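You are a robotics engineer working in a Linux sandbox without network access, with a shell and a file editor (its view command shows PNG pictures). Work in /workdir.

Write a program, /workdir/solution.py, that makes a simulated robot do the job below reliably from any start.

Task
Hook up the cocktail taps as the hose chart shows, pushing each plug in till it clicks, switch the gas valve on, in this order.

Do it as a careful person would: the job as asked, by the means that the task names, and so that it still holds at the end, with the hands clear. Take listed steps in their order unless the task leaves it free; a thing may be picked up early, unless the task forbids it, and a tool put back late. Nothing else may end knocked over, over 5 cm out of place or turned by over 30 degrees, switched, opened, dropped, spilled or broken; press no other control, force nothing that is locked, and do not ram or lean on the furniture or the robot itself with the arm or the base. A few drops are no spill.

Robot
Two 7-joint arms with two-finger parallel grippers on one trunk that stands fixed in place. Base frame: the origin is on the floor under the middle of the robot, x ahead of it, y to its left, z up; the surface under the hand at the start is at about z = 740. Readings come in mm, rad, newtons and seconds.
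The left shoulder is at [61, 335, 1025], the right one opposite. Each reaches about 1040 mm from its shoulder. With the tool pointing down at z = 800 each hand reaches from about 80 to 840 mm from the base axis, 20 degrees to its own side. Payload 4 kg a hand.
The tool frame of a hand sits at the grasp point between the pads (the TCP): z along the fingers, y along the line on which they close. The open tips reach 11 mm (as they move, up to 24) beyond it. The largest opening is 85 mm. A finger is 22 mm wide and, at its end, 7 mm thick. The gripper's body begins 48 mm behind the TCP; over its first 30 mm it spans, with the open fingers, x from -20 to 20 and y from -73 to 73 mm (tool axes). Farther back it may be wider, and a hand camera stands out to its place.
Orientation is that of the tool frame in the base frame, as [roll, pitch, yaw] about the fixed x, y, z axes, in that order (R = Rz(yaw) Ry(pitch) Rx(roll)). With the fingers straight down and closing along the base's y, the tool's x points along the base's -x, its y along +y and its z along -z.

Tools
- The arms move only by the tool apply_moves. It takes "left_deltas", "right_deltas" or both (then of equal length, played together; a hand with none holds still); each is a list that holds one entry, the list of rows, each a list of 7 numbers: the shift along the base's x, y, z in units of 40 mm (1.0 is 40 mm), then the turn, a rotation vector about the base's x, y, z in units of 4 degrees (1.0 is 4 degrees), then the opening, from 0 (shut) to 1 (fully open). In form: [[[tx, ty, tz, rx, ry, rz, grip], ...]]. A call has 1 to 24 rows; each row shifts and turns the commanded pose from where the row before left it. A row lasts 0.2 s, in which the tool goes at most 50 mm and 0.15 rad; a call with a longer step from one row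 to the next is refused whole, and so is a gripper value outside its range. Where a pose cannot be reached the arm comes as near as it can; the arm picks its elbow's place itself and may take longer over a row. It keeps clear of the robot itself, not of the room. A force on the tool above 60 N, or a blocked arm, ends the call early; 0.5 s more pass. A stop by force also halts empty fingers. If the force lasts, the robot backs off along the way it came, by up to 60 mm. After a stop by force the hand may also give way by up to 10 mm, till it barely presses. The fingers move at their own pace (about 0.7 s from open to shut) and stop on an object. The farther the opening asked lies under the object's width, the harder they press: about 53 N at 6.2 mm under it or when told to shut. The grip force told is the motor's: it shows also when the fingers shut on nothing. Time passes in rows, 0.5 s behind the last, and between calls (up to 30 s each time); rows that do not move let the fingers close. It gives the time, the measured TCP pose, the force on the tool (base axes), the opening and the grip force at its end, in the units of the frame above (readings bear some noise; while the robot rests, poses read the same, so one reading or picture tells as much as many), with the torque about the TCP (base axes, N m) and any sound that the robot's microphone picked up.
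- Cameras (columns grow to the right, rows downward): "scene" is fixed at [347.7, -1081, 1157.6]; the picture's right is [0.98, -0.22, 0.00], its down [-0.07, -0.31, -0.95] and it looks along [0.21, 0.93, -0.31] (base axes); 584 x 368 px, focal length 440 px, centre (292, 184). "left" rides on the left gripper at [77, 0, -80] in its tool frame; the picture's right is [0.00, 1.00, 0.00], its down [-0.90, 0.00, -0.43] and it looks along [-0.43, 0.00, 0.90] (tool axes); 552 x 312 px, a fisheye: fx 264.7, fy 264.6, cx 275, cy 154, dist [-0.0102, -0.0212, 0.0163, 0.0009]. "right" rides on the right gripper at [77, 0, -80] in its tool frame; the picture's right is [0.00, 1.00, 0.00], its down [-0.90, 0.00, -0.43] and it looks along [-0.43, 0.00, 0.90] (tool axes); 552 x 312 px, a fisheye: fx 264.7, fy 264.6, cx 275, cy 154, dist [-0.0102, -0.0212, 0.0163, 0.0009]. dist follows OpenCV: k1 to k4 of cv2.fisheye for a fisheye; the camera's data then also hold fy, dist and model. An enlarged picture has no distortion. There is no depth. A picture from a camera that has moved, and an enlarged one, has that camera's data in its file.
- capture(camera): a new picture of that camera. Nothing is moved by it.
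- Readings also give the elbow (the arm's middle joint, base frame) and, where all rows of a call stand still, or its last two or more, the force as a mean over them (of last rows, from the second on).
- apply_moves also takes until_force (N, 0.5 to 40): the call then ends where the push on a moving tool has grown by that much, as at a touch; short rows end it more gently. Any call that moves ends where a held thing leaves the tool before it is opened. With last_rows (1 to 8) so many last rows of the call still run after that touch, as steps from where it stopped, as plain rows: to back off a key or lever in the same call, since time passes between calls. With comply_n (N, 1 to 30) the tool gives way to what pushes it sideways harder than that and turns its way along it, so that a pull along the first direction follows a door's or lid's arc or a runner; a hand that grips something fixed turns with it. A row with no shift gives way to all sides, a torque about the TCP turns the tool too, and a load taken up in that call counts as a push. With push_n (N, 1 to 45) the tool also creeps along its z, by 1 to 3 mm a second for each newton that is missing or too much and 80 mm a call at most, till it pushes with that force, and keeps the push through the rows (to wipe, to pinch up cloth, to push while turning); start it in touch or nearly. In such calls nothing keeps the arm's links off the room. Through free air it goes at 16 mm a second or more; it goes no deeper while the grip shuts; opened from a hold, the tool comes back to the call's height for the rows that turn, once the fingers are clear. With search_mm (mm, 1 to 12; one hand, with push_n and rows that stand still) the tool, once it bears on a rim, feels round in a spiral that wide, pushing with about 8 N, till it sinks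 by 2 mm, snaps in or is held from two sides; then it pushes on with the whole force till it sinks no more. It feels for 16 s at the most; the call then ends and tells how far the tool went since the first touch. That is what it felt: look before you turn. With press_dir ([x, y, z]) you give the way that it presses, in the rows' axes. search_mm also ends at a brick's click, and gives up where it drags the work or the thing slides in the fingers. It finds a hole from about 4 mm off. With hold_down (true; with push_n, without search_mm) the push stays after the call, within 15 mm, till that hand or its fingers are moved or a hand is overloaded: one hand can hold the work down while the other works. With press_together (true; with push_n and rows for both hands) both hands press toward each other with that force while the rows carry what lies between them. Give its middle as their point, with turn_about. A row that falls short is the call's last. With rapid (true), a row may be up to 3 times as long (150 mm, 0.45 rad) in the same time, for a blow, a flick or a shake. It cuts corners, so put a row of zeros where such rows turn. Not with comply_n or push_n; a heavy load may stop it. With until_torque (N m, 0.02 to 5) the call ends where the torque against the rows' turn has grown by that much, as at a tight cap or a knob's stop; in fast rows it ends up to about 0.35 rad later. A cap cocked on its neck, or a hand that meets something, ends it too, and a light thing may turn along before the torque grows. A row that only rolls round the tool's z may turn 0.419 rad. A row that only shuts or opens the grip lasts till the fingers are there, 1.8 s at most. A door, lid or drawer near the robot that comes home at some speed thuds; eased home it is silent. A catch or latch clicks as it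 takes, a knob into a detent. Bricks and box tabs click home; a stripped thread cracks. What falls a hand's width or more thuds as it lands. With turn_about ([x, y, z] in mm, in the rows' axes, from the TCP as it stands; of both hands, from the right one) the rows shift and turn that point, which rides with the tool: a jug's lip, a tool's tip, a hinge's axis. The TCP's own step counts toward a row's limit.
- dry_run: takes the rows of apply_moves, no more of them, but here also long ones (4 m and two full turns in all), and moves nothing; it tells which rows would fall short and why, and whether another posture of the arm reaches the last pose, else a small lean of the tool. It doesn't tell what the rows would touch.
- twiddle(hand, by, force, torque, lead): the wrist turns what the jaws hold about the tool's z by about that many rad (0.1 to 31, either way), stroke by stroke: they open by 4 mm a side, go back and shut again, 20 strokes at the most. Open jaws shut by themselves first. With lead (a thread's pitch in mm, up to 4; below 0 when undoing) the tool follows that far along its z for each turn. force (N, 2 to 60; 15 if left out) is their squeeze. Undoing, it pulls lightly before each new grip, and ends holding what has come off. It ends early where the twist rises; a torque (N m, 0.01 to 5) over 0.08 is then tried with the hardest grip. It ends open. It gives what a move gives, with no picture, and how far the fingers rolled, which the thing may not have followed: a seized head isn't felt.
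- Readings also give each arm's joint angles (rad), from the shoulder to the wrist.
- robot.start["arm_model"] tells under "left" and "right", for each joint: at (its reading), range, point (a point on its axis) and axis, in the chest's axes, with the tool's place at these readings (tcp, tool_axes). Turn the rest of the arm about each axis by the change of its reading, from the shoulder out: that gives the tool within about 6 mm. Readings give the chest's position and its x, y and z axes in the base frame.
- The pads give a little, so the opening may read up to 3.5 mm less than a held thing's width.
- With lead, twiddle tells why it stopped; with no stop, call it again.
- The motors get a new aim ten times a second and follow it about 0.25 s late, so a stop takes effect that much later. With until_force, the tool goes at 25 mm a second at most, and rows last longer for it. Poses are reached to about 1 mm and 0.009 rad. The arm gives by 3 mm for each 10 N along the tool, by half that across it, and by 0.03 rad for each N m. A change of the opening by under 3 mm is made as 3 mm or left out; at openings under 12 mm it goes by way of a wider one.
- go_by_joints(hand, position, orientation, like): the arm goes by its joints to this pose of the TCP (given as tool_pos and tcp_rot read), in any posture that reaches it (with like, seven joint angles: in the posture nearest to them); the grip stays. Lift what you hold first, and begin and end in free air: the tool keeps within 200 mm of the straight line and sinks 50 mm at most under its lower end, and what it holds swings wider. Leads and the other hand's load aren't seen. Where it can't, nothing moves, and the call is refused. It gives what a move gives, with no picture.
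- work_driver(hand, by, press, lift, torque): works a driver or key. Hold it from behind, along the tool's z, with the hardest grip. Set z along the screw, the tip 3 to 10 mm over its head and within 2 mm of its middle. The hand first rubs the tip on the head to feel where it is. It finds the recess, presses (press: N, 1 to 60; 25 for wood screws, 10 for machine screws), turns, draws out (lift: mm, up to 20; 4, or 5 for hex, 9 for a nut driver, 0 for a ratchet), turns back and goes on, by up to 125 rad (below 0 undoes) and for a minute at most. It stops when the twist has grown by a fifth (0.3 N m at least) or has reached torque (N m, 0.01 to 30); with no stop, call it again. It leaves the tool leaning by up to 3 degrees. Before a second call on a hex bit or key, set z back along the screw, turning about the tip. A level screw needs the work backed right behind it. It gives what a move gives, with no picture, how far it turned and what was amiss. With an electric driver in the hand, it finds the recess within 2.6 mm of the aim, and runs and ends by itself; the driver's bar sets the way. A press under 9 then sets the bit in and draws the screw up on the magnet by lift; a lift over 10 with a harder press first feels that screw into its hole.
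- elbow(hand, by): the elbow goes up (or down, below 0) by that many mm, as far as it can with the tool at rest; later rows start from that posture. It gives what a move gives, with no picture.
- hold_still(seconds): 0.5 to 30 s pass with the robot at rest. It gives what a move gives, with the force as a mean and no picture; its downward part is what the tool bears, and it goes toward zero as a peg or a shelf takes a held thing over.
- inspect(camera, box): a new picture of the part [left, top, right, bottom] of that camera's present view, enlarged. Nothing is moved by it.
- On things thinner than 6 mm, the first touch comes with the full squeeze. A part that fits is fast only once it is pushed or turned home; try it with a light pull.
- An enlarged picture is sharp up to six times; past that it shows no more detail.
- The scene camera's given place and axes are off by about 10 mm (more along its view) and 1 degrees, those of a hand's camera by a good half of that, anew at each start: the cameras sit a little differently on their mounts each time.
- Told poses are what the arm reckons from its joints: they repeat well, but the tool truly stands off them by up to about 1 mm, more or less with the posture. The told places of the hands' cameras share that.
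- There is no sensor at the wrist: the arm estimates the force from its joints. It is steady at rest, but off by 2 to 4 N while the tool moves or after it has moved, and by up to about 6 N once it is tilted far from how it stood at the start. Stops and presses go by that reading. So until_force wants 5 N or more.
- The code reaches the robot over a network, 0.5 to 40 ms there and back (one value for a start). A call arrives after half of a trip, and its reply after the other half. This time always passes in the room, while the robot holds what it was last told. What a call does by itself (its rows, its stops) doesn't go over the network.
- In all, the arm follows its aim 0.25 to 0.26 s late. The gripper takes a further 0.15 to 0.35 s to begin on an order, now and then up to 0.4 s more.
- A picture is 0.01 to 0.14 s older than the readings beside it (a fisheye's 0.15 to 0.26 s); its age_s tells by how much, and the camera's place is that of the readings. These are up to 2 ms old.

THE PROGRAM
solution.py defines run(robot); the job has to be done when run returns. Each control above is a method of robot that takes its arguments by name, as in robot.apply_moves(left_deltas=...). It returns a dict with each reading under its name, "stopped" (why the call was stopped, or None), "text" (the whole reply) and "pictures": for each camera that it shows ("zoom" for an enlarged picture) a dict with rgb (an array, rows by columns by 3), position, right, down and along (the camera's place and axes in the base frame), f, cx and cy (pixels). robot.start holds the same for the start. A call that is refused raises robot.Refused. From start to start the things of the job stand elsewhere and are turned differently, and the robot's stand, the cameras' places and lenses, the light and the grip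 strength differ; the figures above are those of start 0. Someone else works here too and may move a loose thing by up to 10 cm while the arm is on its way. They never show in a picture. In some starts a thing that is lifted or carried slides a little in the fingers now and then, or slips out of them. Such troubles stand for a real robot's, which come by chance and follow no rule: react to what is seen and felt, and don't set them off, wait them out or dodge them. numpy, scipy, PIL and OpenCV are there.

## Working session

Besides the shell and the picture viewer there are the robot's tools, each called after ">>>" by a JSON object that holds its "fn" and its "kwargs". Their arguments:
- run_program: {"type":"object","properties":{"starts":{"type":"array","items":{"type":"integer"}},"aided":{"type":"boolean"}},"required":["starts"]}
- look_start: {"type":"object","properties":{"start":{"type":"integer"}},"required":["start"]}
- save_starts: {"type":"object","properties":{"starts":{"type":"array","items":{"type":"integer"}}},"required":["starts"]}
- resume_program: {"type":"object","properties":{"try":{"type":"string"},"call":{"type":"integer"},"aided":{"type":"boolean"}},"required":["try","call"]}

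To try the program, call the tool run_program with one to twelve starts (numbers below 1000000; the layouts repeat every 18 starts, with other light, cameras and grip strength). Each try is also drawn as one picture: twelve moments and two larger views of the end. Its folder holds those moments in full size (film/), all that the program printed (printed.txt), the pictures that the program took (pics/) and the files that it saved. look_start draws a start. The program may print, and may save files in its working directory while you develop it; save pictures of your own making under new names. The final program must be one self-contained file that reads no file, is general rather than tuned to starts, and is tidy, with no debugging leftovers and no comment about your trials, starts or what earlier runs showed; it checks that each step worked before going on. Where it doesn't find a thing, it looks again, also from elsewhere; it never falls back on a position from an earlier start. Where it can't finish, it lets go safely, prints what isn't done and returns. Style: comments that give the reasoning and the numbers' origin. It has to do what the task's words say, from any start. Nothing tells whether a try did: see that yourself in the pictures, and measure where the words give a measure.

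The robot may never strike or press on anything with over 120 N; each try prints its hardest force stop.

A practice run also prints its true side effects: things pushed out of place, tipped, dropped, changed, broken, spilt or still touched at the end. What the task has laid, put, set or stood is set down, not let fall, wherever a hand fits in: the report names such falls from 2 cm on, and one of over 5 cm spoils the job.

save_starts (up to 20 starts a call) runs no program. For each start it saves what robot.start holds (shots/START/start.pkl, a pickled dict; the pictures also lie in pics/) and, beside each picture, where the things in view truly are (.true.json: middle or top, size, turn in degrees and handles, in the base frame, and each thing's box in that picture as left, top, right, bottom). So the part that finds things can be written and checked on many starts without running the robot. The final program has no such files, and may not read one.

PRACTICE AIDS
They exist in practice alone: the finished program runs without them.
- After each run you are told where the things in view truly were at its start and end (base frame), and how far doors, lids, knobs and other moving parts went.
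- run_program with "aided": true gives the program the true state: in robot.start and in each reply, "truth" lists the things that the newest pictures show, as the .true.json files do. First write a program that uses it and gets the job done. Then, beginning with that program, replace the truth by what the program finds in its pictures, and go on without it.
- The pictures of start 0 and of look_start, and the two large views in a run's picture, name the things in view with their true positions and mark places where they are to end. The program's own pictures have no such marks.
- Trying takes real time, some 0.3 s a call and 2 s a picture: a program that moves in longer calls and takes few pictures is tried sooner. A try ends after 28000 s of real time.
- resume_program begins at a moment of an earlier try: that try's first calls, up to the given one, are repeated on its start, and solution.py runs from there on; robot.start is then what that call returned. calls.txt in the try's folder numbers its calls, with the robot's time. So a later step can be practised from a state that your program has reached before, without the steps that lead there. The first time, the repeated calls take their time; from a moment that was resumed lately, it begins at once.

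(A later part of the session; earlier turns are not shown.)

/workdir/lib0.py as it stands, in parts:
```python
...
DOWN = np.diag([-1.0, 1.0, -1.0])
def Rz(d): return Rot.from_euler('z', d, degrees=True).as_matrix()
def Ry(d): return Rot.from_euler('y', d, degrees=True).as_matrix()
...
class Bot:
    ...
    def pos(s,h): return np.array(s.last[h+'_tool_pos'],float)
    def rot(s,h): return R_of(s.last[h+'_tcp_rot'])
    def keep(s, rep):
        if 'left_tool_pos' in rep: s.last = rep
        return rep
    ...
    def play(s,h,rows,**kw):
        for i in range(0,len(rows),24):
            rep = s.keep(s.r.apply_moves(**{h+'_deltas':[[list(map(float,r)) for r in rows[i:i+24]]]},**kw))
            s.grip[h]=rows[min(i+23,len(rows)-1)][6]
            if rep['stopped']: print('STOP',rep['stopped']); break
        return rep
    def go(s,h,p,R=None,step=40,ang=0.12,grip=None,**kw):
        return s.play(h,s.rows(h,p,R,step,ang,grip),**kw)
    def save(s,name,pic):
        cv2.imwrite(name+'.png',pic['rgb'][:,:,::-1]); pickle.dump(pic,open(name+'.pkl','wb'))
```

View /workdir/v/a.png

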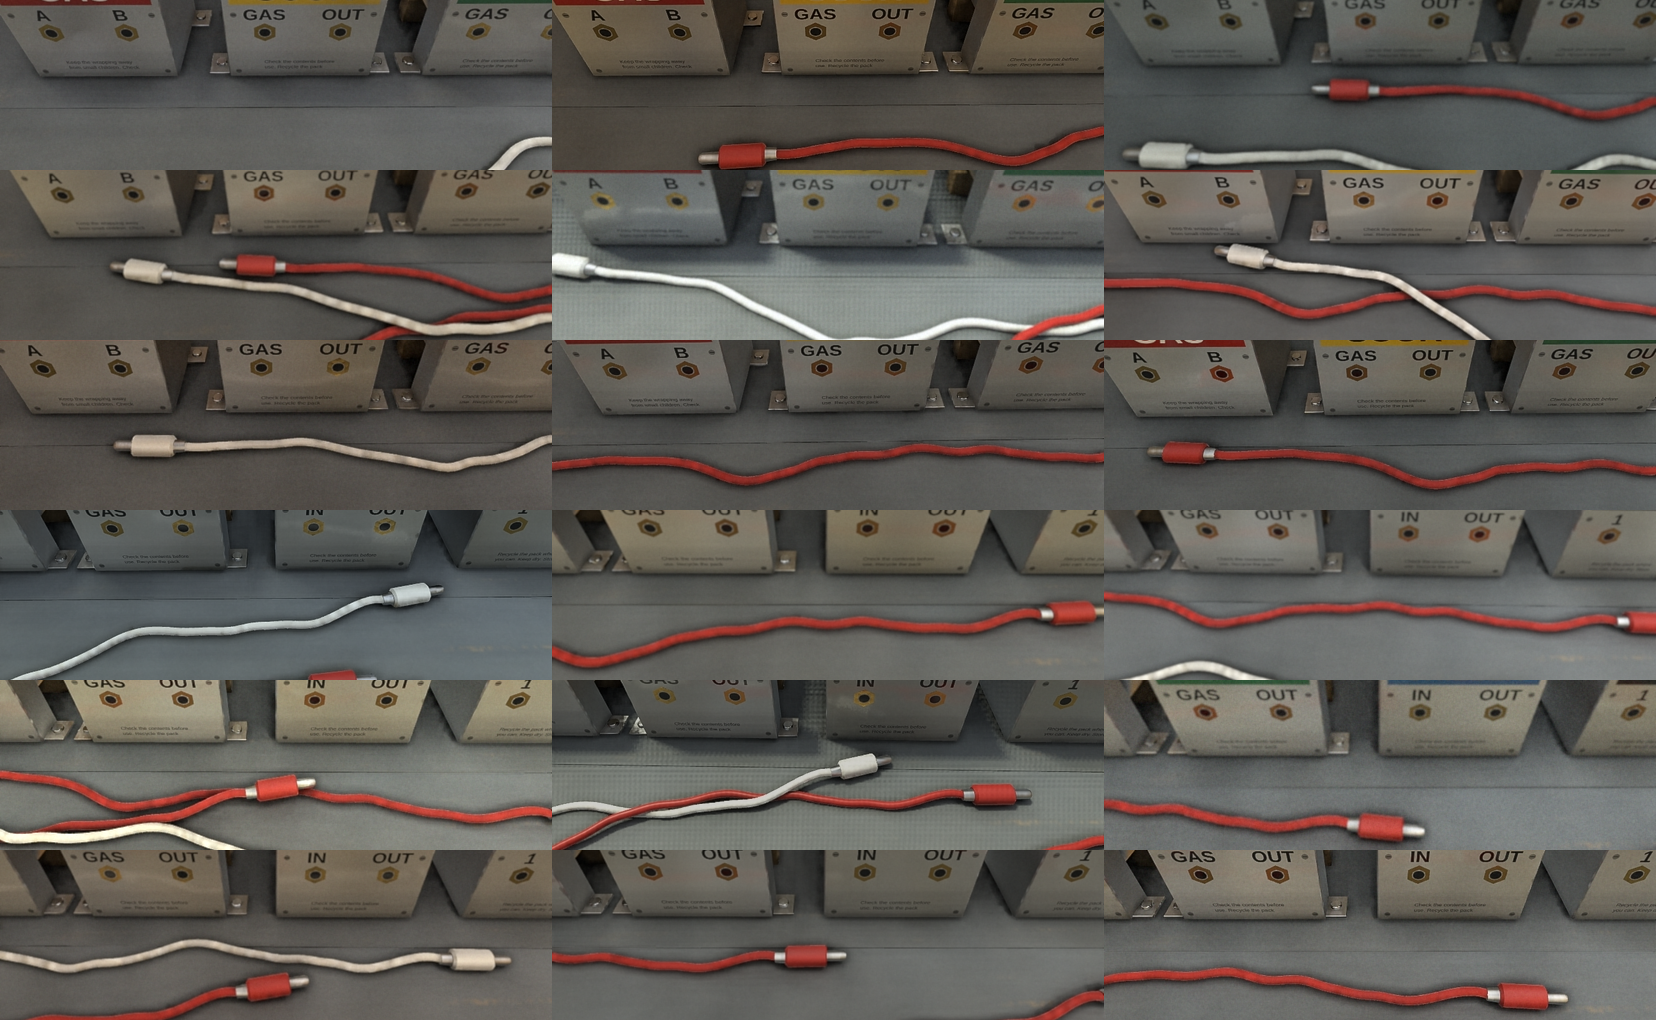

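```bash
cd /workdir; cat >> lib0.py <<'EOF'

def axes(pic): return np.array([pic['right'],pic['down'],pic['along']],float)
def project(pic,P):
    q=(np.asarray(P,float)-pic['position'])@axes(pic).T
    if pic.get('model')=='fisheye':
        r=np.hypot(q[...,0],q[...,1])+1e-9; th=np.arctan2(r,q[...,2]); k=pic['dist']; t2=th*th
        s=th*(1+t2*(k[0]+t2*(k[1]+t2*(k[2]+t2*k[3]))))/r
        return np.stack([pic['cx']+pic['f']*s*q[...,0],pic['cy']+pic['fy']*s*q[...,1]],-1)
    z=np.maximum(q[...,2],1e-6)
    return np.stack([pic['cx']+pic['f']*q[...,0]/z,pic['cy']+pic['f']*q[...,1]/z],-1)
def ray(pic,uv):
    uv=np.asarray(uv,float)
    x=(uv[...,0]-pic['cx'])/pic['f']; y=(uv[...,1]-pic['cy'])/pic.get('fy',pic['f'])
    if pic.get('model')=='fisheye':
        rd=np.hypot(x,y)+1e-9; th=rd.copy(); k=pic['dist']
        for _ in range(8):
            t2=th*th; th=rd/(1+t2*(k[0]+t2*(k[1]+t2*(k[2]+t2*k[3]))))
        d=np.stack([x/rd*np.sin(th),y/rd*np.sin(th),np.cos(th)],-1)
    else:
        d=np.stack([x,y,np.ones_like(x)],-1); d/=np.linalg.norm(d,axis=-1,keepdims=True)
    return d@axes(pic)
def tri(rays):
    A=np.zeros((3,3)); b=np.zeros(3)
    for o,d in rays:
        M=np.eye(3)-np.outer(d,d); A+=M; b+=M@o
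    p=np.linalg.solve(A,b)
    return p,[float(np.linalg.norm(np.cross(p-o,d))) for o,d in rays]
def rect(pic,o,eu,ev,w,h):
    u,v=np.meshgrid(np.arange(w),np.arange(h))
    P=np.asarray(o,float)+u[...,None]*np.asarray(eu,float)+v[...,None]*np.asarray(ev,float)
    m=project(pic,P).astype(np.float32)
    return cv2.remap(np.ascontiguousarray(pic['rgb']),m[...,0],m[...,1],cv2.INTER_CUBIC)
def L(p): return pickle.load(open(p,'rb'))
EOF
cat > t1.py <<'EOF'
from lib0 import *
u=[L(f'runs/002_start0/uz{i}.pkl') for i in range(3)]
a=L('runs/003_start0/uz0.pkl')
def pa(x,y): return (551-x,551-(y+230))
obs={'GA':[(u[2],(1473-1104,829-312)),(a,pa(51,33))],'GB':[(u[2],(1274-1104,830-312)),(a,pa(126,33))],
'SG':[(u[1],(851-552,829-312)),(a,pa(264,33))],'SO':[(u[1],(651-552,831-312)),(a,pa(340,33))],'HG':[(u[0],(232,833-312)),(a,pa(478,32))]}
for k,o in obs.items():
    p,e=tri([(c['position'],ray(c,uv)) for c,uv in o]); print(k,p.round(1),np.round(e,2))
EOF
python3 t1.py
```

```text
GA [609.4 215.8 797. ] [1. 1.]
GB [609.5 156.6 797. ] [1.14 1.14]
SG [599.1  46.5 805.5] [0.18 0.18]
SO [599.7 -10.1 805.1] [0.76 0.76]
HG [ 610.8 -124.1  796.3] [1.2 1.2]
```

```bash
cd /workdir; cat > solution.py <<'EOF'
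import sys, os, time
sys.path.insert(0,'/workdir')
from lib0 import *
CAM=np.array([77.,0,-80]); AL=np.array([-0.43,0,0.903])
def run(robot):
    b=Bot(robot)
    vx,vy,_=[t for t in robot.start['truth'] if t['name']=='gas valve'][0]['pivot']
    def shot(h,name,box=None):
        if box is None: p=robot.capture(camera=h)['pictures'][h]
        else: p=robot.inspect(camera=h,box=box)['pictures']['zoom']
        p=dict(p); p['tcp']=b.pos(h); p['R']=b.rot(h); p['valve']=(vx,vy); p['q']=b.last[h+'_joint angles']
        b.save(name,p)
    b.go('right',[vx-280,vy-680,1000],DOWN)
    for h,dy in (('left',-85),('right',-500)):
        T=np.array([vx-47,vy+dy,800])
        k=0
        for yaw,tilt,d in [(0,15,300),(0,15,210),(35,15,230),(35,45,230),(0,45,200),(0,45,300),(-35,45,230),(-35,15,230)]:
            R=Rz(yaw)@Ry(-tilt)@DOWN
            p=T-R@AL*d-R@CAM
            b.go(h,p,R)
            print(h,yaw,tilt,d,(b.pos(h)-p).round(1),np.degrees(Rot.from_matrix(b.rot(h)@R.T).as_rotvec()).round(2),b.last[h+'_joint angles'])
            shot(h,f'{h}{k}',[135,14,415,294]); k+=1
        shot(h,f'{h}F',[135,130,415,312])
        if h=='left': b.go(h,[vx-250,vy+80,1000],DOWN)
EOF
```

```text
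(no output)
```

>>> {"fn": "run_program", "kwargs": {"starts": [0,3], "aided": true}}

```text
start 0: the program ran to its end; ended at 32 s after 36 calls; force stops 0; side effects: none; picture: runs/004_start0/film.png
truly, at the start (base frame, mm): red hose middle [481.0, -24.0, 744.0]; red plug middle [451.0, 252.0, 748.0], turned 5.0 degrees; red plug middle [510.0, -300.0, 748.0], turned 6.0 degrees; red hose middle [425.0, -66.0, 744.0]; red plug middle [390.0, 209.0, 748.0], turned 5.0 degrees; red plug middle [497.0, -333.0, 748.0], turned -159.0 degrees; white hose middle [531.0, -102.0, 744.0]; white plug middle [476.0, 170.0, 748.0], turned 11.0 degrees; white plug middle [585.0, -374.0, 748.0], turned 3.0 degrees; white hose middle [434.0, -263.0, 745.0]; white plug middle [447.0, 13.0, 748.0], turned -11.0 degrees; white plug middle [455.0, -539.0, 748.0], turned -171.0 degrees; white hose middle [361.0, -153.0, 744.0]; white plug middle [358.0, 125.0, 748.0], turned 0.0 degrees; white plug middle [364.0, -430.0, 748.0], turned -16.0 degrees; gas valve middle [656.0, 190.0, 876.0], turned to 0.0 degrees (shut 0.0, open 90.0)
truly, at the end (base frame, mm): red hose middle [481.0, -24.0, 744.0]; red plug middle [451.0, 252.0, 748.0], turned 5.0 degrees; red plug middle [510.0, -300.0, 748.0], turned 6.0 degrees; red hose middle [425.0, -66.0, 744.0]; red plug middle [390.0, 209.0, 748.0], turned 5.0 degrees; red plug middle [497.0, -333.0, 748.0], turned -159.0 degrees; white hose middle [531.0, -102.0, 744.0]; white plug middle [476.0, 170.0, 748.0], turned 11.0 degrees; white plug middle [585.0, -374.0, 748.0], turned 3.0 degrees; white hose middle [434.0, -263.0, 745.0]; white plug middle [447.0, 13.0, 748.0], turned -11.0 degrees; white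 plug middle [455.0, -539.0, 748.0], turned -171.0 degrees; white hose middle [361.0, -153.0, 744.0]; white plug middle [358.0, 125.0, 748.0], turned 0.0 degrees; white plug middle [364.0, -430.0, 748.0], turned -16.0 degrees; gas valve middle [656.0, 190.0, 876.0], turned to 0.0 degrees (shut 0.0, open 90.0)
truly, parts that move: gas valve turns from 0 (shut) to 90 (open) degrees: 0 at the start, 0 to 0 on the way, 0 at the end
left 0 15 300 [ 0.4 -0.4  0.5] [-0.09  0.16 -0.23] [0.279, 0.407, -0.37, 1.665, 0.368, 0.908, 2.339]
left 0 15 210 [ 0.  -0.4 -1.1] [-0.09 -0.01  0.35] [0.278, 0.593, -0.321, 1.606, 0.443, 0.782, 2.321]
left 35 15 230 [-0.2  0.3 -0.1] [-0.03 -0.11 -0.04] [0.541, 0.649, -0.103, 1.401, 0.363, 1.031, 1.733]
left 35 45 230 [-0.1  0.5  0.8] [0.24 0.05 0.1 ] [1.105, 0.768, 0.22, 1.655, 0.84, 0.923, 0.997]
left 0 45 200 [-0.8 -1.1 -0.5] [-0.06 -0.09 -0.27] [0.944, 0.583, 0.293, 2.22, 2.197, 0.424, 0.265]
left 0 45 300 [ 0.3  0.9 -0.7] [ 0.15 -0.09  0.17] [1.229, 0.417, 0.351, 2.391, 1.859, 0.496, 0.428]
left -35 45 230 [ 0.  -0.4  0.3] [ 0.07  0.05 -0.19] [-0.408, 0.628, -0.74, 2.347, 3.051, 0.412, 0.637]
left -35 15 230 [-0.4  0.1  0.8] [0.32 0.11 0.24] [0.41, 0.503, 0.122, 1.663, 2.948, -0.74, 0.426]
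right 0 15 300 [0.1 0.2 0.1] [ 0.03  0.1  -0.43] [0.986, 0.475, 1.326, 1.901, -0.66, 0.946, -2.546]
right 0 15 210 [-0.7 -1.5 -0.7] [0.09 0.1  0.23] [0.744, 0.661, 1.1, 1.833, -0.867, 0.874, -2.416]
right 35 15 230 [0.5 1.5 0.8] [ 0.09 -0.09  0.22] [0.452, 0.574, 0.883, 1.756, -0.805, 0.984, -1.758]
right 35 45 230 [ 0.1  0.1 -0.2] [-0.   -0.11  0.03] [-0.195, 0.565, 0.457, 2.251, -1.627, 0.944, -0.543]
right 0 45 200 [-0.1 -0.4  0.2] [0.27 0.19 0.06] [0.586, 0.574, 0.702, 2.492, -2.69, 0.681, -0.6]
right 0 45 300 [ 75.7  -0.1 -24.9] [ 0.31  0.19 -0.3 ] [0.281, 0.457, 0.26, 2.531, -3.061, 0.618, -0.187]
right -35 45 230 [0.9 0.5 0.6] [0.02 0.36 0.  ] [1.353, 0.812, 1.091, 2.185, -3.081, -0.143, -1.232]
right -35 15 230 [-1.  -0.6 -1.1] [-0.03 -0.2   0.04] [0.407, 0.48, 0.276, 1.728, -3.056, -0.763, -0.84]

start 3: the program ran to its end; ended at 30 s after 36 calls; force stops 0; side effects: none; picture: runs/004_start3/film.png
truly, at the start (base frame, mm): red hose middle [512.0, 61.0, 745.0]; red plug middle [479.0, 337.0, 748.0], turned 2.0 degrees; red plug middle [564.0, -211.0, 753.0], turned 173.0 degrees; red hose middle [562.0, -166.0, 744.0]; red plug middle [582.0, 111.0, 748.0], turned -5.0 degrees; red plug middle [543.0, -443.0, 748.0], turned -5.0 degrees; white hose middle [531.0, -71.0, 745.0]; white plug middle [577.0, 203.0, 748.0], turned 170.0 degrees; white plug middle [490.0, -346.0, 748.0], turned -10.0 degrees; white hose middle [423.0, -251.0, 744.0]; white plug middle [414.0, 25.0, 748.0], turned -7.0 degrees; white plug middle [460.0, -526.0, 748.0], turned -170.0 degrees; white hose middle [372.0, 15.0, 744.0]; white plug middle [411.0, 289.0, 748.0], turned -8.0 degrees; white plug middle [338.0, -261.0, 748.0], turned -9.0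 degrees; gas valve middle [656.0, 240.0, 876.0], turned to 0.0 degrees (shut 0.0, open 90.0)
truly, at the end (base frame, mm): red hose middle [512.0, 61.0, 745.0]; red plug middle [479.0, 337.0, 748.0], turned 2.0 degrees; red plug middle [564.0, -211.0, 753.0], turned 173.0 degrees; red hose middle [562.0, -166.0, 744.0]; red plug middle [582.0, 111.0, 748.0], turned -5.0 degrees; red plug middle [543.0, -443.0, 748.0], turned -5.0 degrees; white hose middle [531.0, -71.0, 745.0]; white plug middle [577.0, 203.0, 748.0], turned 170.0 degrees; white plug middle [490.0, -346.0, 748.0], turned -10.0 degrees; white hose middle [423.0, -251.0, 744.0]; white plug middle [414.0, 25.0, 748.0], turned -7.0 degrees; white plug middle [460.0, -526.0, 748.0], turned -170.0 degrees; white hose middle [372.0, 15.0, 744.0]; white plug middle [411.0, 289.0, 748.0], turned -8.0 degrees; white plug middle [338.0, -261.0, 748.0], turned -9.0 degrees; gas valve middle [656.0, 240.0, 876.0], turned to 0.0 degrees (shut 0.0, open 90.0)
truly, parts that move: gas valve turns from 0 (shut) to 90 (open) degrees: 0 at the start, 0 to 0 on the way, 0 at the end
left 0 15 300 [-0.2 -0.5  0.3] [ 0.03 -0.01 -0.08] [0.115, 0.363, -0.44, 1.744, 0.368, 0.867, 2.419]
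left 0 15 210 [ 0.4  0.4 -0.4] [ 0.03 -0.01 -0.08] [0.133, 0.56, -0.38, 1.677, 0.463, 0.745, 2.395]
left 35 15 230 [-0.8  0.2 -0.6] [-0.06 -0.26  0.33] [0.41, 0.599, -0.176, 1.508, 0.417, 0.974, 1.747]
left 35 45 230 [0.6 0.3 0.9] [ 0.14  0.05 -0.04] [1.037, 0.703, 0.201, 1.806, 0.955, 0.841, 0.916]
left 0 45 200 [-0.6 -0.4 -0.6] [0.02 0.31 0.06] [0.686, 0.541, 0.108, 2.309, 2.353, 0.518, 0.236]
left 0 45 300 [-0.5  0.6 -0. ] [ 0.15 -0.09 -0.17] [0.906, 0.356, 0.094, 2.503, 2.063, 0.592, 0.335]
left -35 45 230 [ 0.8 -0.7  0.4] [-0.27  0.08 -0.08] [-0.737, 0.756, -0.99, 2.349, 2.813, 0.374, 1.07]
left -35 15 230 [ 0.2 -0.2 -0.3] [-0.08  0.04  0.16] [0.342, 0.478, 0.18, 1.716, 2.857, -0.733, 0.606]
right 0 15 300 [-0.5  0.  -0.5] [-0.36  0.22 -0.19] [-0.646, 0.557, -1.248, 1.827, 0.792, 1.014, 2.25]
right 0 15 210 [-0.3  0.1  0.5] [ 0.09 -0.01  0.29] [-0.499, 0.731, -1.072, 1.765, 0.956, 0.927, 2.203]
right 35 15 230 [-0.   0.1  0.4] [ 0.49 -0.16 -0.1 ] [-0.752, 0.873, -1.325, 1.723, 0.932, 1.021, 2.953]
right 35 45 230 [ 0.1 -0.5 -0.1] [-0.23 -0.13 -0.17] [-1.19, 0.991, -1.271, 2.283, 2.025, 0.318, 2.192]
right 0 45 200 [-0.3  0.4 -1.4] [ 0.15  0.19 -0.18] [-0.56, 1.098, -1.372, 2.421, 2.164, 1.365, 1.094]
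right 0 45 300 [ 50.5   0.6 -17.9] [0.06 0.19 0.09] [-0.541, 1.089, -1.501, 2.534, 2.059, 1.496, 1.026]
right -35 45 230 [0.4 0.6 0.6] [-0.04  0.06 -0.05] [-0.003, 1.054, -1.239, 2.033, 1.67, 1.721, 0.595]
right -35 15 230 [ 0.7 -0.2  0. ] [ 0.27 -0.06  0.08] [-0.393, 1.082, -1.546, 1.639, 1.337, 1.581, 1.3]
```

```bash
cd /workdir; ls runs runs/004_start0; python3 -c "
import cv2,numpy as np
r=lambda n:cv2.resize(cv2.imread(f'runs/004_start0/{n}.png')[::-1,::-1],(400,400))
ims=[r(f'left{i}') for i in range(8)]
cv2.imwrite('v/a.png',np.vstack([np.hstack(ims[k:k+4]) for k in (0,4)]))
import pickle
for i in range(18):
    s=pickle.load(open(f'shots/{i}/start.pkl','rb')); print(i,s['left_joint angles'],s['right_joint angles'])
"
```

```text
runs:
002_start0
003_start0
003_start1
003_start2
003_start3
003_start4
003_start5
003_start6
003_start7
003_start8
004_start0
004_start3

runs/004_start0:
calls.txt
film
film.png
left0.pkl
left0.png
left1.pkl
left1.png
left2.pkl
left2.png
left3.pkl
left3.png
left4.pkl
left4.png
left5.pkl
left5.png
left6.pkl
left6.png
left7.pkl
left7.png
leftF.pkl
leftF.png
pics
printed.txt
right0.pkl
right0.png
right1.pkl
right1.png
right2.pkl
right2.png
right3.pkl
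right3.png
right4.pkl
right4.png
right5.pkl
right5.png
right6.pkl
right6.png
right7.pkl
right7.png
rightF.pkl
rightF.png
solution.py
0 [0.257, 0.37, -0.429, 1.279, 0.152, 1.524, 2.475] [0.443, 0.618, 1.213, 1.333, -0.572, 1.566, -2.44]
1 [-0.051, 0.389, -0.77, 1.485, 0.272, 1.377, 2.407] [-0.494, 0.543, -1.199, 1.377, 0.501, 1.548, 2.482]
2 [0.33, 0.405, -0.351, 1.382, 0.138, 1.379, 2.459] [-0.808, 0.365, -1.484, 1.566, 0.365, 1.545, 2.463]
3 [0.124, 0.325, -0.508, 1.382, 0.154, 1.475, 2.517] [-0.693, 0.475, -1.246, 1.491, 0.449, 1.497, 2.59]
4 [0.115, 0.271, -0.456, 1.302, 0.117, 1.597, 2.59] [-0.674, 0.332, -1.318, 1.555, 0.321, 1.501, 2.487]
5 [0.415, 0.403, -0.271, 1.21, 0.105, 1.543, 2.473] [-0.89, 0.52, -1.51, 1.463, 0.52, 1.632, 2.567]
6 [-0.675, 0.356, -1.372, 1.504, 0.349, 1.562, 2.454] [-0.176, 0.276, -0.782, 1.388, 0.194, 1.553, 2.552]
7 [-0.009, 0.337, -0.665, 1.449, 0.208, 1.428, 2.484] [-0.026, 0.278, -0.63, 1.306, 0.161, 1.607, 2.56]
8 [-0.304, 0.52, -0.962, 1.36, 0.422, 1.473, 2.508] [-0.122, 0.319, -0.78, 1.424, 0.223, 1.487, 2.491]
9 [-0.719, 0.365, -1.401, 1.567, 0.36, 1.513, 2.449] [-0.155, 0.283, -0.768, 1.4, 0.195, 1.536, 2.543]
10 [0.387, 0.614, -0.278, 0.855, 0.159, 1.688, 2.543] [2.059, -0.658, 1.34, 1.623, 0.644, 1.669, 2.436]
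11 [0.607, 0.154, -0.044, 1.388, 0.007, 1.6, 2.492] [-0.7, 0.576, -1.377, 1.508, 0.56, 1.518, 2.463]
12 [0.712, 0.246, -0.012, 1.257, 0.002, 1.639, 2.419] [-0.834, 0.506, -1.424, 1.496, 0.501, 1.564, 2.571]
13 [-0.159, 0.271, -0.747, 1.44, 0.183, 1.503, 2.559] [-0.286, 0.244, -0.853, 1.393, 0.183, 1.585, 2.595]
14 [0.354, 0.639, -0.377, 0.908, 0.222, 1.627, 2.491] [-0.883, 0.559, -1.501, 1.56, 0.559, 1.543, 2.519]
15 [-0.363, 0.367, -1.087, 1.47, 0.321, 1.501, 2.423] [-0.597, 0.588, -1.316, 1.473, 0.567, 1.513, 2.435]
16 [0.182, 0.323, -0.44, 1.363, 0.136, 1.485, 2.527] [-0.15, 0.257, -0.695, 1.525, 0.166, 1.419, 2.588]
17 [0.209, 0.368, -0.466, 1.379, 0.164, 1.431, 2.471] [-0.642, 0.567, -1.29, 1.541, 0.546, 1.445, 2.468]
```

View /workdir/v/a.png

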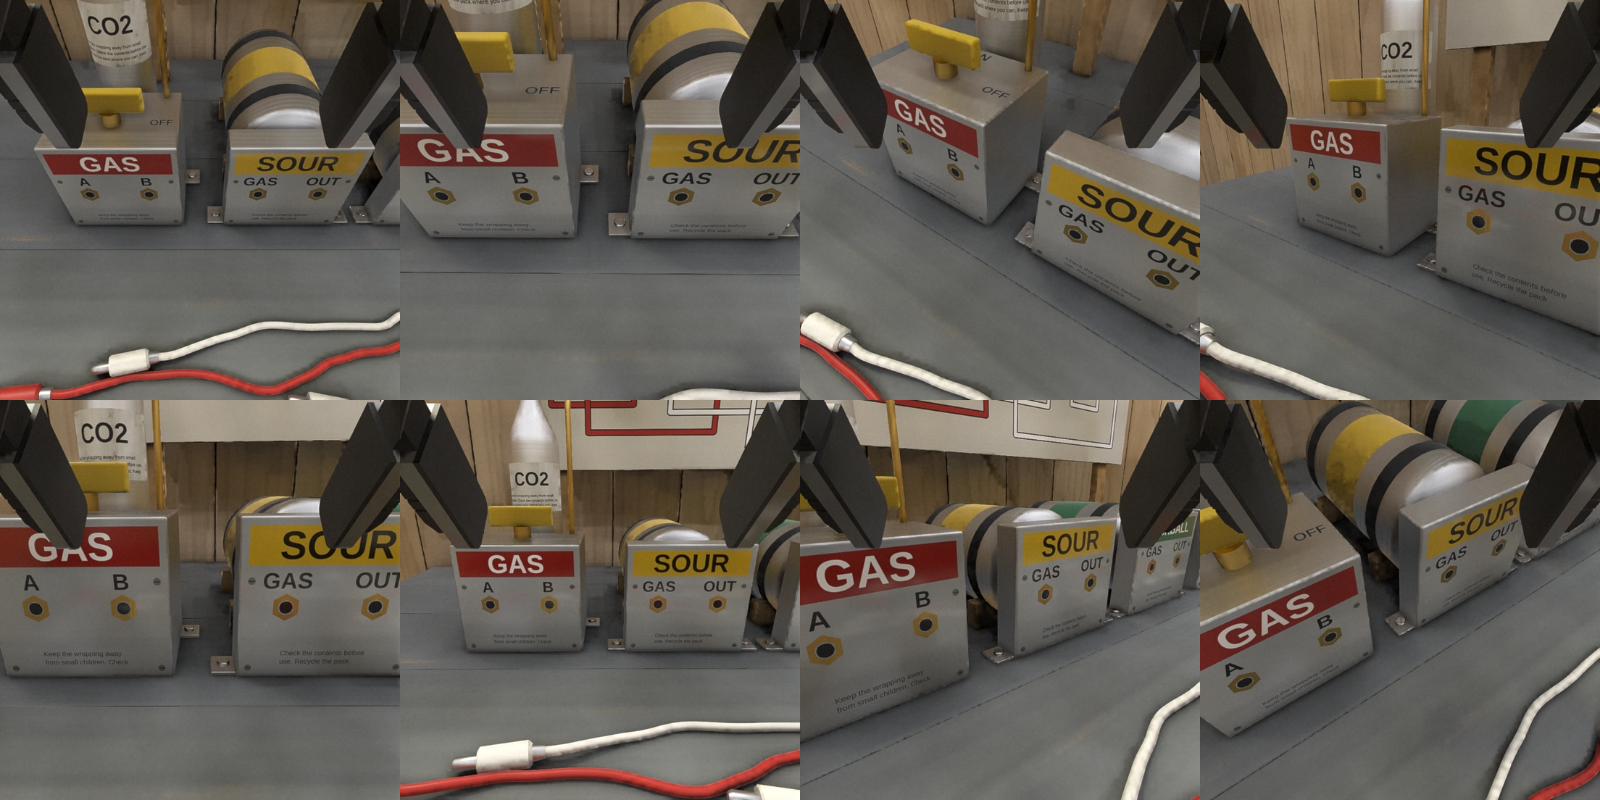

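```bash
cd /workdir; cat > t2.py <<'EOF'
from lib0 import *
from scipy.optimize import least_squares
import sys
S=0.2
def disc_template(r1=4.2,r2=7.5):
    n=int(r2/S)+2; y,x=np.mgrid[-n:n+1,-n:n+1]; r=np.hypot(x,y)*S
    inner=np.clip((r1-r)/0.4+0.5,0,1); outer=np.clip((r2-r)/0.4+0.5,0,1)-inner
    return (outer/outer.sum()-inner/inner.sum()).astype(np.float32)
def find(pic,P,half=22):
    n=int(2*half/S)+1
    o=P+np.array([0,half,half]); im=rect(pic,o,[0,-S,0],[0,0,-S],n,n).astype(np.float32)
    g=np.log(im[...,0]+10)
    r=cv2.filter2D(g,-1,disc_template())
    m=int(8/S); r[:m]=r[-m:]=-9; r[:,:m]=r[:,-m:]=-9
    v,u=np.unravel_index(r.argmax(),r.shape)
    return o+np.array([0,-u*S,-v*S]), r.max(), im[v-45:v+46,u-45:u+46] if min(u,v)>=45 and max(u,v)<n-46 else np.zeros((91,91,3))
def corrected(pic,x):
    p=dict(pic); R=pic['R']; dR=R@Rot.from_rotvec(x[3:6]).as_matrix()@R.T
    p['position']=pic['position']+R@x[:3]
    for k in ('right','down','along'): p[k]=dR@pic[k]
    return p
if __name__=='__main__':
  tiles=[]
  for st in (0,3):
   for h,dys in (('left',[28,-28,-142,-198]),('right',[-312,-368,-462,-518,-632,-688])):
    pics=[L(f'runs/004_start{st}/{h}{k}.pkl') for k in range(8)]
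    vx,vy=pics[0]['valve']
    P=np.array([[vx-46,vy+d,796.] for d in dys]); x=np.zeros(6)
    for it in range(2):
        obs=[]
        for i,p in enumerate(pics):
            c=corrected(p,x)
            for j in range(len(P)):
                uv=project(c,P[j])
                if not(15<uv[0]<537 and 15<uv[1]<537): continue
                q,s,t=find(c,P[j],22 if it==0 else 12)
                if s>0.3: obs.append((i,j,project(c,q)))
                if it==1 and st==0 and h=='left': tiles.append(t)
        def res(z):
            Q=z[6:].reshape(-1,3); cs=[corrected(p,z[:6]) for p in pics]
            return np.concatenate([ (project(cs[i],Q[j])-uv)*np.linalg.norm(Q[j]-cs[i]['position'])/cs[i]['f'] for i,j,uv in obs]+[z[:3]/20,z[3:6]/0.1,(Q-P).ravel()/100])
        r=least_squares(res,np.r_[x,P.ravel()],loss='soft_l1',f_scale=0.4,x_scale=np.r_[1,1,1,.01,.01,.01,np.ones(P.size)])
        x=r.x[:6]; P=r.x[6:].reshape(-1,3)
    e=np.linalg.norm(r.fun[:2*len(obs)].reshape(-1,2),axis=1)
    print(st,h,'dt',x[:3].round(2),'dr',np.degrees(x[3:]).round(2),'n',len(obs),'err',np.percentile(e,[50,80,100]).round(2))
    print((P-[vx,vy,0]).round(1).tolist(),[sum(o[1]==j for o in obs) for j in range(len(P))])
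  tiles=tiles[:24]
  cv2.imwrite('v/a.png',cv2.resize(np.vstack([np.hstack(tiles[k:k+8]) for k in (0,8,16)])[...,::-1],None,fx=1.5,fy=1.5)*1.5)
EOF
python3 t2.py
```

```text
0 left dt [-9.53  0.35  8.29] dr [-0.52  0.4  -0.28] n 32 err [1.87 3.35 4.48]
[[-37.9, 27.2, 794.3], [-37.3, -31.4, 794.1], [-36.1, -139.5, 793.8], [-35.9, -198.3, 794.0]] [8, 8, 8, 8]
0 right dt [ 1.29 -0.26  2.56] dr [ 0.87 -1.19  0.33] n 5 err [0.   0.19 0.19]
[[-38.8, -332.7, 784.9], [-52.2, -387.1, 811.2], [-44.5, -456.4, 813.7], [-46.0, -518.0, 796.0], [-60.6, -632.1, 807.3], [-56.5, -695.2, 806.4]] [0, 1, 2, 0, 1, 1]
3 left dt [ 3.97 -0.87 -4.56] dr [ 0.3   0.17 -1.71] n 32 err [1.42 2.34 2.95]
[[-39.3, 30.3, 790.6], [-38.0, -28.8, 792.0], [-35.0, -137.3, 794.8], [-33.4, -196.4, 796.3]] [8, 8, 8, 8]
3 right dt [-46.87 -32.07 122.52] dr [-9.79 -2.88 -8.69] n 13 err [0.18 0.39 5.42]
[[-29.2, -323.5, 775.5], [-56.5, -447.9, 792.8], [-51.1, -497.0, 793.6], [-48.8, -521.5, 794.3], [-33.6, -572.0, 793.9], [-15.2, -618.1, 774.8]] [0, 2, 4, 2, 4, 1][ WARN:0@4.110] global loadsave.cpp:1063 imwrite_ Unsupported depth image for selected encoder is fallbacked to CV_8U.
```

View /workdir/v/a.png

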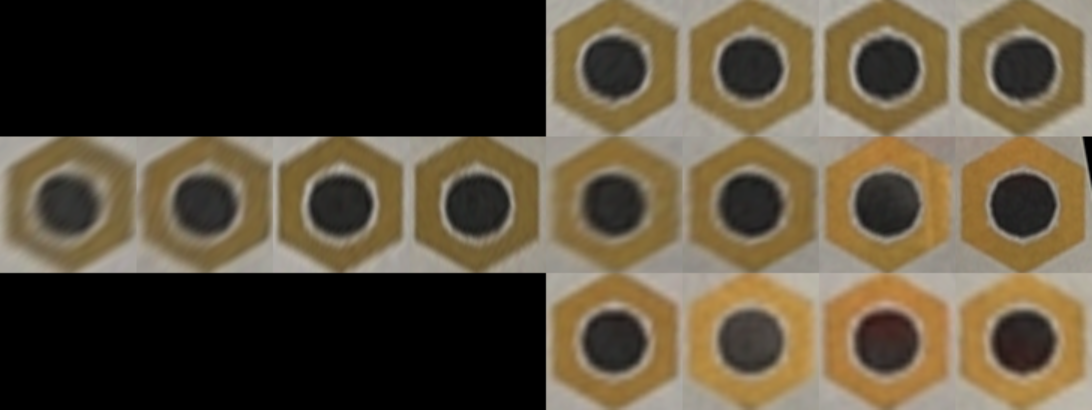

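```bash
cd /workdir; python3 - <<'EOF'
import re
s=open('solution.py').read()
s=s.replace("            b.go(h,p,R)\n","            b.go(h,p,R); p1=b.pos(h); b.keep(robot.hold_still(seconds=0.6))\n")
s=s.replace("print(h,yaw,tilt,d,(b.pos(h)-p).round(1),np.degrees(Rot.from_matrix(b.rot(h)@R.T).as_rotvec()).round(2),b.last[h+'_joint angles'])","print(h,yaw,tilt,d,(p1-p).round(1),(b.pos(h)-p).round(1),np.degrees(Rot.from_matrix(b.rot(h)@R.T).as_rotvec()).round(2))")
s=s.replace("('right',-500)","('right',-588)")
open('solution.py','w').write(s)
EOF
sed -i 's/runs\/004_/runs\/005_/; s/\[28,-28,-142,-198\]/[29,-29,-139,-197]/; s/\[-312,-368,-462,-518,-632,-688\]/[-475,-533,-643,-701]/; s/vx-46/vx-38/; s/for st in (0,3)/for st in (3,)/' t2.py
```

```text
(no output)
```

>>> {"fn": "run_program", "kwargs": {"starts": [3], "aided": true}}

```text
start 3: the program ran to its end; ended at 48 s after 52 calls; force stops 0; side effects: none; picture: runs/005_start3/film.png
truly, at the start (base frame, mm): red hose middle [512.0, 61.0, 745.0]; red plug middle [479.0, 337.0, 748.0], turned 2.0 degrees; red plug middle [564.0, -211.0, 753.0], turned 173.0 degrees; red hose middle [562.0, -166.0, 744.0]; red plug middle [582.0, 111.0, 748.0], turned -5.0 degrees; red plug middle [543.0, -443.0, 748.0], turned -5.0 degrees; white hose middle [531.0, -71.0, 745.0]; white plug middle [577.0, 203.0, 748.0], turned 170.0 degrees; white plug middle [490.0, -346.0, 748.0], turned -10.0 degrees; white hose middle [423.0, -251.0, 744.0]; white plug middle [414.0, 25.0, 748.0], turned -7.0 degrees; white plug middle [460.0, -526.0, 748.0], turned -170.0 degrees; white hose middle [372.0, 15.0, 744.0]; white plug middle [411.0, 289.0, 748.0], turned -8.0 degrees; white plug middle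 [338.0, -261.0, 748.0], turned -9.0 degrees; gas valve middle [656.0, 240.0, 876.0], turned to 0.0 degrees (shut 0.0, open 90.0)
truly, at the end (base frame, mm): red hose middle [512.0, 61.0, 745.0]; red plug middle [479.0, 337.0, 748.0], turned 2.0 degrees; red plug middle [564.0, -211.0, 753.0], turned 173.0 degrees; red hose middle [562.0, -166.0, 744.0]; red plug middle [582.0, 111.0, 748.0], turned -5.0 degrees; red plug middle [543.0, -443.0, 748.0], turned -5.0 degrees; white hose middle [531.0, -71.0, 745.0]; white plug middle [577.0, 203.0, 748.0], turned 170.0 degrees; white plug middle [490.0, -346.0, 748.0], turned -10.0 degrees; white hose middle [423.0, -251.0, 744.0]; white plug middle [414.0, 25.0, 748.0], turned -7.0 degrees; white plug middle [460.0, -526.0, 748.0], turned -170.0 degrees; white hose middle [372.0, 15.0, 744.0]; white plug middle [411.0, 289.0, 748.0], turned -8.0 degrees; white plug middle [338.0, -261.0, 748.0], turned -9.0 degrees; gas valve middle [656.0, 240.0, 876.0], turned to 0.0 degrees (shut 0.0, open 90.0)
truly, parts that move: gas valve turns from 0 (shut) to 90 (open) degrees: 0 at the start, 0 to 0 on the way, 0 at the end
left 0 15 300 [ 0.1  0.  -0.2] [-0.2  0.2  0.2] [-0.09  0.1  -0.11]
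left 0 15 210 [-0.3 -0.6 -0.7] [-0.4 -0.6 -0.2] [ 0.09 -0.18 -0.18]
left 35 15 230 [-0.1  0.3 -0.7] [ 0.2  0.3 -0.2] [-0.22 -0.03  0.05]
left 35 45 230 [ 0.  -0.2  0.8] [-0.1 -0.1  0.5] [-0.07 -0.02  0.44]
left 0 45 200 [-0.7 -0.7 -0.2] [-0.3 -0.6 -0.1] [ 0.43  0.02 -0.35]
left 0 45 300 [-0.5  1.  -0.5] [ 0.2  0.6 -0.4] [-0.15 -0.09  0.06]
left -35 45 230 [ 0.  -0.5  0.2] [ 0.  -0.6  0.2] [-0.21  0.24 -0.01]
left -35 15 230 [-0.5  0.1 -0.2] [-0.1  0.4 -0.1] [-0.15 -0.26  0.08]
right 0 15 300 [-0.6  0.1 -0.6] [-0.2  0.2 -0.1] [-0.03 -0.07 -0.04]
right 0 15 210 [ 0.  -0.5 -0.4] [-0.2 -0.7  0. ] [-0.09 -0.07  0.01]
right 35 15 230 [ 0.6 -0.   0.2] [ 0.3  0.2 -0.4] [-0.13  0.03 -0.04]
right 35 45 230 [ 0.6 -0.8  0.2] [ 0.2 -0.4  0.2] [ 0.11  0.17 -0.  ]
right 0 45 200 [ 0.2  0.  -0.2] [ 0.1  0.1 -0.2] [ 0.23 -0.03  0.14]
right 0 45 300 [ 64.4   0.4 -22.6] [ 64.4   0.4 -22.5] [-0.27  0.19 -0.  ]
right -35 45 230 [ 0.2 -0.8  0.6] [-0.1 -0.2  0.8] [ 0.26 -0.09 -0.06]
right -35 15 230 [-0.2 -0.5 -0.2] [ 0.2 -0.5  0.3] [-0.01  0.13  0.28]
```

```bash
cd /workdir; sed -i 's/st==0 and/st==3 and/' t2.py; python3 t2.py 2>&1 | grep -v WARN
```

```text
3 left dt [ 3.71 -1.08 -6.54] dr [ 0.26  0.28 -1.11] n 32 err [0.43 0.57 0.82]
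[[-37.5, 30.8, 791.2], [-36.4, -29.1, 792.2], [-34.7, -138.7, 794.2], [-33.6, -198.6, 795.2]] [8, 8, 8, 8]
3 right dt [ 6.3   2.9  -4.69] dr [ 0.02 -0.08 -0.21] n 32 err [0.14 0.18 0.3 ]
[[-35.7, -479.2, 793.5], [-35.8, -539.4, 793.7], [-35.6, -649.9, 793.7], [-35.5, -710.0, 793.8]] [8, 8, 8, 8]
```

```bash
cd /workdir; cat > solution.py <<'EOF'
import sys, os, time
sys.path.insert(0,'/workdir')
from lib0 import *
def run(robot):
    b=Bot(robot); T=robot.start['truth']
    vx,vy,_=[t for t in T if t['name']=='gas valve'][0]['pivot']
    def shot(h,name,box=None):
        b.keep(robot.hold_still(seconds=0.5))
        if box is None: p=robot.capture(camera=h)['pictures'][h]
        else: p=robot.inspect(camera=h,box=box)['pictures']['zoom']
        p=dict(p); p['tcp']=b.pos(h); p['R']=b.rot(h); p['valve']=(vx,vy)
        b.save(name,p)
    def say(m,rep,h='left'):
        print(m,rep['time_s'],rep[h+'_tool_pos'],'F',rep[h+'_ft_force'],'gap',rep[h+'_finger_gap'],rep[h+'_grip_force'],rep['stopped'],[l for l in rep['text'].split('\n') if not l.startswith(('left','right','chest','time_s'))], round(time.time()-t0,1))
    t0=time.time(); h='left'
    b.go('right',[vx-280,vy-680,1000],DOWN)
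    for g in (0.0,0.19,0.4):
        b.go(h,[vx-150,vy+190,800],DOWN,grip=g)
        rep=b.go(h,[vx-150,vy+190,745],step=4,until_force=6); say(f'touch {g}',rep)
        rep=b.keep(robot.hold_still(seconds=0.5)); say('  still',rep)
    b.go(h,[vx-150,vy+190,850],DOWN)
    c=np.array([479.,337,748]); yaw=92; TILT=15
    a=Rz(yaw)@[1,0,0]; c=c-a*4
    R=Rz(yaw)@Ry(-TILT)@DOWN
    p=c-R[:,2]*14.5
    b.go(h,p-R[:,2]*50,R,grip=0.42); shot(h,'pre',[175,90,375,290])
    rep=b.go(h,p,R,step=10); say('down',rep)
    rep=b.go(h,b.pos(h),grip=0); say('shut',rep); shot(h,'held0',[205,130,345,270])
    rep=b.go(h,p+[0,0,60],R,step=15); say('lift',rep)
    R=Ry(-TILT)@DOWN; S=np.array([vx-35.6,vy+30,794])
    p=S-[15+2+15+12,0,0]-R[:,2]*14.5
    rep=b.go(h,p-[40,0,0],R,step=25); say('carry',rep); shot(h,'held1',[205,130,345,270]); shot(h,'held1w')
    rep=b.go(h,p,R,step=15); say('near',rep); shot(h,'held2',[205,130,345,270])
    rep=b.go(h,p+[20,0,0],R,step=2,until_force=6); say('touch',rep); shot(h,'held3',[205,130,345,270])
    rep=b.play(h,[[0,0,0,0,0,0,0]]*8,push_n=40,search_mm=5,press_dir=[1,0,0]); say('search',rep); shot(h,'held4',[205,130,345,270])
    rep=b.go(h,b.pos(h)-[3,0,0],step=1); say('back',rep)
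    rep=b.go(h,b.pos(h),grip=0.4); say('open',rep)
    rep=b.go(h,b.pos(h)+[-20,0,80],step=15); say('up',rep); shot(h,'after',[175,60,375,260]); shot(h,'afterw')
EOF
```

```text
(no output)
```

>>> {"fn": "run_program", "kwargs": {"starts": [3], "aided": true}}

```text
start 3: the program ran to its end; ended at 58 s after 40 calls; force stops 0; side effects: none; picture: runs/006_start3/film.png
truly, at the start (base frame, mm): red hose middle [512.0, 61.0, 745.0]; red plug middle [479.0, 337.0, 748.0], turned 2.0 degrees; red plug middle [564.0, -211.0, 753.0], turned 173.0 degrees; red hose middle [562.0, -166.0, 744.0]; red plug middle [582.0, 111.0, 748.0], turned -5.0 degrees; red plug middle [543.0, -443.0, 748.0], turned -5.0 degrees; white hose middle [531.0, -71.0, 745.0]; white plug middle [577.0, 203.0, 748.0], turned 170.0 degrees; white plug middle [490.0, -346.0, 748.0], turned -10.0 degrees; white hose middle [423.0, -251.0, 744.0]; white plug middle [414.0, 25.0, 748.0], turned -7.0 degrees; white plug middle [460.0, -526.0, 748.0], turned -170.0 degrees; white hose middle [372.0, 15.0, 744.0]; white plug middle [411.0, 289.0, 748.0], turned -8.0 degrees; white plug middle [338.0, -261.0, 748.0], turned -9.0 degrees; gas valve middle [656.0, 240.0, 876.0], turned to 0.0 degrees (shut 0.0, open 90.0)
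truly, at the end (base frame, mm): red hose middle [520.0, 67.0, 756.0]; red plug middle [607.0, 270.0, 795.0], turned -91.0 degrees; red plug middle [555.0, -202.0, 748.0], turned -169.0 degrees; red hose middle [562.0, -166.0, 744.0]; red plug middle [582.0, 111.0, 748.0], turned -4.0 degrees; red plug middle [543.0, -443.0, 748.0], turned -4.0 degrees; white hose middle [529.0, -71.0, 745.0]; white plug middle [577.0, 202.0, 748.0], turned 170.0 degrees; white plug middle [491.0, -345.0, 748.0], turned -9.0 degrees; white hose middle [423.0, -251.0, 744.0]; white plug middle [414.0, 25.0, 748.0], turned -7.0 degrees; white plug middle [460.0, -526.0, 748.0], turned -170.0 degrees; white hose middle [372.0, 15.0, 744.0]; white plug middle [411.0, 289.0, 748.0], turned -8.0 degrees; white plug middle [338.0, -261.0, 748.0], turned -9.0 degrees; gas valve middle [656.0, 240.0, 876.0], turned to 0.0 degrees (shut 0.0, open 90.0)
truly, parts that move: gas valve turns from 0 (shut) to 90 (open) degrees: 0 at the start, 0 to 0 on the way, 0 at the end
 row's line, as far along as the tool got"] 22.2
  still 13.1 [505.4, 430.6, 763.5] F [-0.1, 0.7, 2.3] gap 15.9 0.0 None [] 23.8
STOP stopped in row 12 (left hand): the force on the tool changed by as much as was asked; the commanded pose now lies on the row's line, as far along as the tool got
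touch 0.4 17.1 [506.1, 429.1, 762.6] F [1.9, -0.4, 1.3] gap 33.9 0.0 stopped in row 12 (left hand): the force on the tool changed by as much as was asked; the commanded pose now lies on the row's line, as far along as the tool got ["stopped in row 12 (left hand): the force on the tool changed by as much as was asked; the commanded pose now lies on the row's line, as far along as the tool got"] 30.6
  still 18.1 [506.3, 429.1, 762.6] F [2.1, -0.6, 0.7] gap 33.9 0.2 None [] 32.2
down 25.9 [479.2, 328.6, 764.4] F [0.3, -1.7, 5.3] gap 33.9 0.1 None [] 46.8
shut 27.4 [478.5, 328.7, 765.7] F [-0.9, -1.3, 7.9] gap 15.9 55.2 None [] 50.7
lift 29.8 [479.5, 329.3, 819.4] F [1.2, 1.0, -0.1] gap 15.9 55.5 None [] 61.1
carry 33.1 [532.7, 271.0, 807.8] F [0.9, 0.4, 0.1] gap 15.3 55.5 None [] 77.4
near 36.4 [572.9, 269.9, 807.8] F [0.1, -0.6, -0.4] gap 15.3 55.6 None [] 91.7
STOP stopped in row 9 (left hand): the force on the tool changed by as much as was asked; the commanded pose now lies on the row's line, as far along as the tool got
touch 39.8 [585.1, 269.6, 807.5] F [-0.2, 0.0, 0.4] gap 15.3 55.4 stopped in row 9 (left hand): the force on the tool changed by as much as was asked; the commanded pose now lies on the row's line, as far along as the tool got ["stopped in row 9 (left hand): the force on the tool changed by as much as was asked; the commanded pose now lies on the row's line, as far along as the tool got"] 104.5
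STOP stopped in row 8 (left hand): it sank and bears again, or is held from two sides; the commanded pose is now the measured one
search 51.0 [606.1, 268.7, 814.9] F [0.2, 1.2, 0.3] gap 14.7 55.7 stopped in row 8 (left hand): it sank and bears again, or is held from two sides; the commanded pose is now the measured one ['the left tool went since the first touch: [20.9, -0.6, 7.2]', 'heard: snap', 'stopped in row 8 (left hand): it sank and bears again, or is held from two sides; the commanded pose is now the measured one'] 154.6
back 53.1 [606.0, 268.7, 814.8] F [5.1, 0.2, -1.0] gap 14.7 56.3 None [] 161.0
open 54.7 [606.0, 268.6, 814.9] F [0.9, 0.8, 0.8] gap 34.5 0.1 None [] 164.9
up 56.4 [583.4, 269.3, 894.7] F [1.2, -0.2, -0.5] gap 34.5 0.0 None [] 167.6
```

```bash
cd /workdir; head -c 1500 runs/006_start3/printed.txt | cut -c1-200; for d in runs/003_start?; do stat -c '%y %n' $d/solution.py $d/film.png; done | cut -c12-19,36-; python3 -c "
import cv2,numpy as np
r=lambda n:cv2.resize(cv2.imread(f'runs/006_start3/{n}.png')[::-1,::-1],(410,410))
ims=[r(n) for n in ['pre','held0','held1','held2','held3','held4','after']]+[cv2.resize(cv2.imread('runs/006_start3/held1w.png')[::-1,::-1][:,120:432],(410,410))]
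cv2.imwrite('v/a.png',np.vstack([np.hstack(ims[k:k+4]) for k in (0,4)]))"
```

```text
STOP stopped in row 12 (left hand): the force on the tool changed by as much as was asked; the commanded pose now lies on the row's line, as far along as the tool got
touch 0.0 7.1 [506.3, 429.2, 763.4] F [0.3, -1.1, 1.5] gap 0.0 44.2 stopped in row 12 (left hand): the force on the tool changed by as much as was asked; the commanded pose now lies on the row's line,
  still 8.1 [506.2, 429.4, 763.4] F [0.3, -1.0, 0.6] gap 0.0 44.5 None [] 16.2
STOP stopped in row 11 (left hand): the force on the tool changed by as much as was asked; the commanded pose now lies on the row's line, as far along as the tool got
touch 0.19 12.1 [505.3, 430.5, 763.5] F [-0.2, 0.6, 3.0] gap 15.9 0.1 stopped in row 11 (left hand): the force on the tool changed by as much as was asked; the commanded pose now lies on the row's lin
  still 13.1 [505.4, 430.6, 763.5] F [-0.1, 0.7, 2.3] gap 15.9 0.0 None [] 23.8
STOP stopped in row 12 (left hand): the force on the tool changed by as much as was asked; the commanded pose now lies on the row's line, as far along as the tool got
touch 0.4 17.1 [506.1, 429.1, 762.6]
12:46:56 runs/003_start0/solution.py
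00:00:00 runs/003_start0/film.png
12:47:19 runs/003_start1/solution.py
00:00:00 runs/003_start1/film.png
12:46:57 runs/003_start2/solution.py
00:00:00 runs/003_start2/film.png
12:46:25 runs/003_start3/solution.py
00:00:00 runs/003_start3/film.png
12:46:52 runs/003_start4/solution.py
00:00:00 runs/003_start4/film.png
12:46:30 runs/003_start5/solution.py
00:00:00 runs/003_start5/film.png
12:46:28 runs/003_start6/solution.py
00:00:00 runs/003_start6/film.png
12:46:28 runs/003_start7/solution.py
00:00:00 runs/003_start7/film.png
12:46:53 runs/003_start8/solution.py
00:00:00 runs/003_start8/film.png
```

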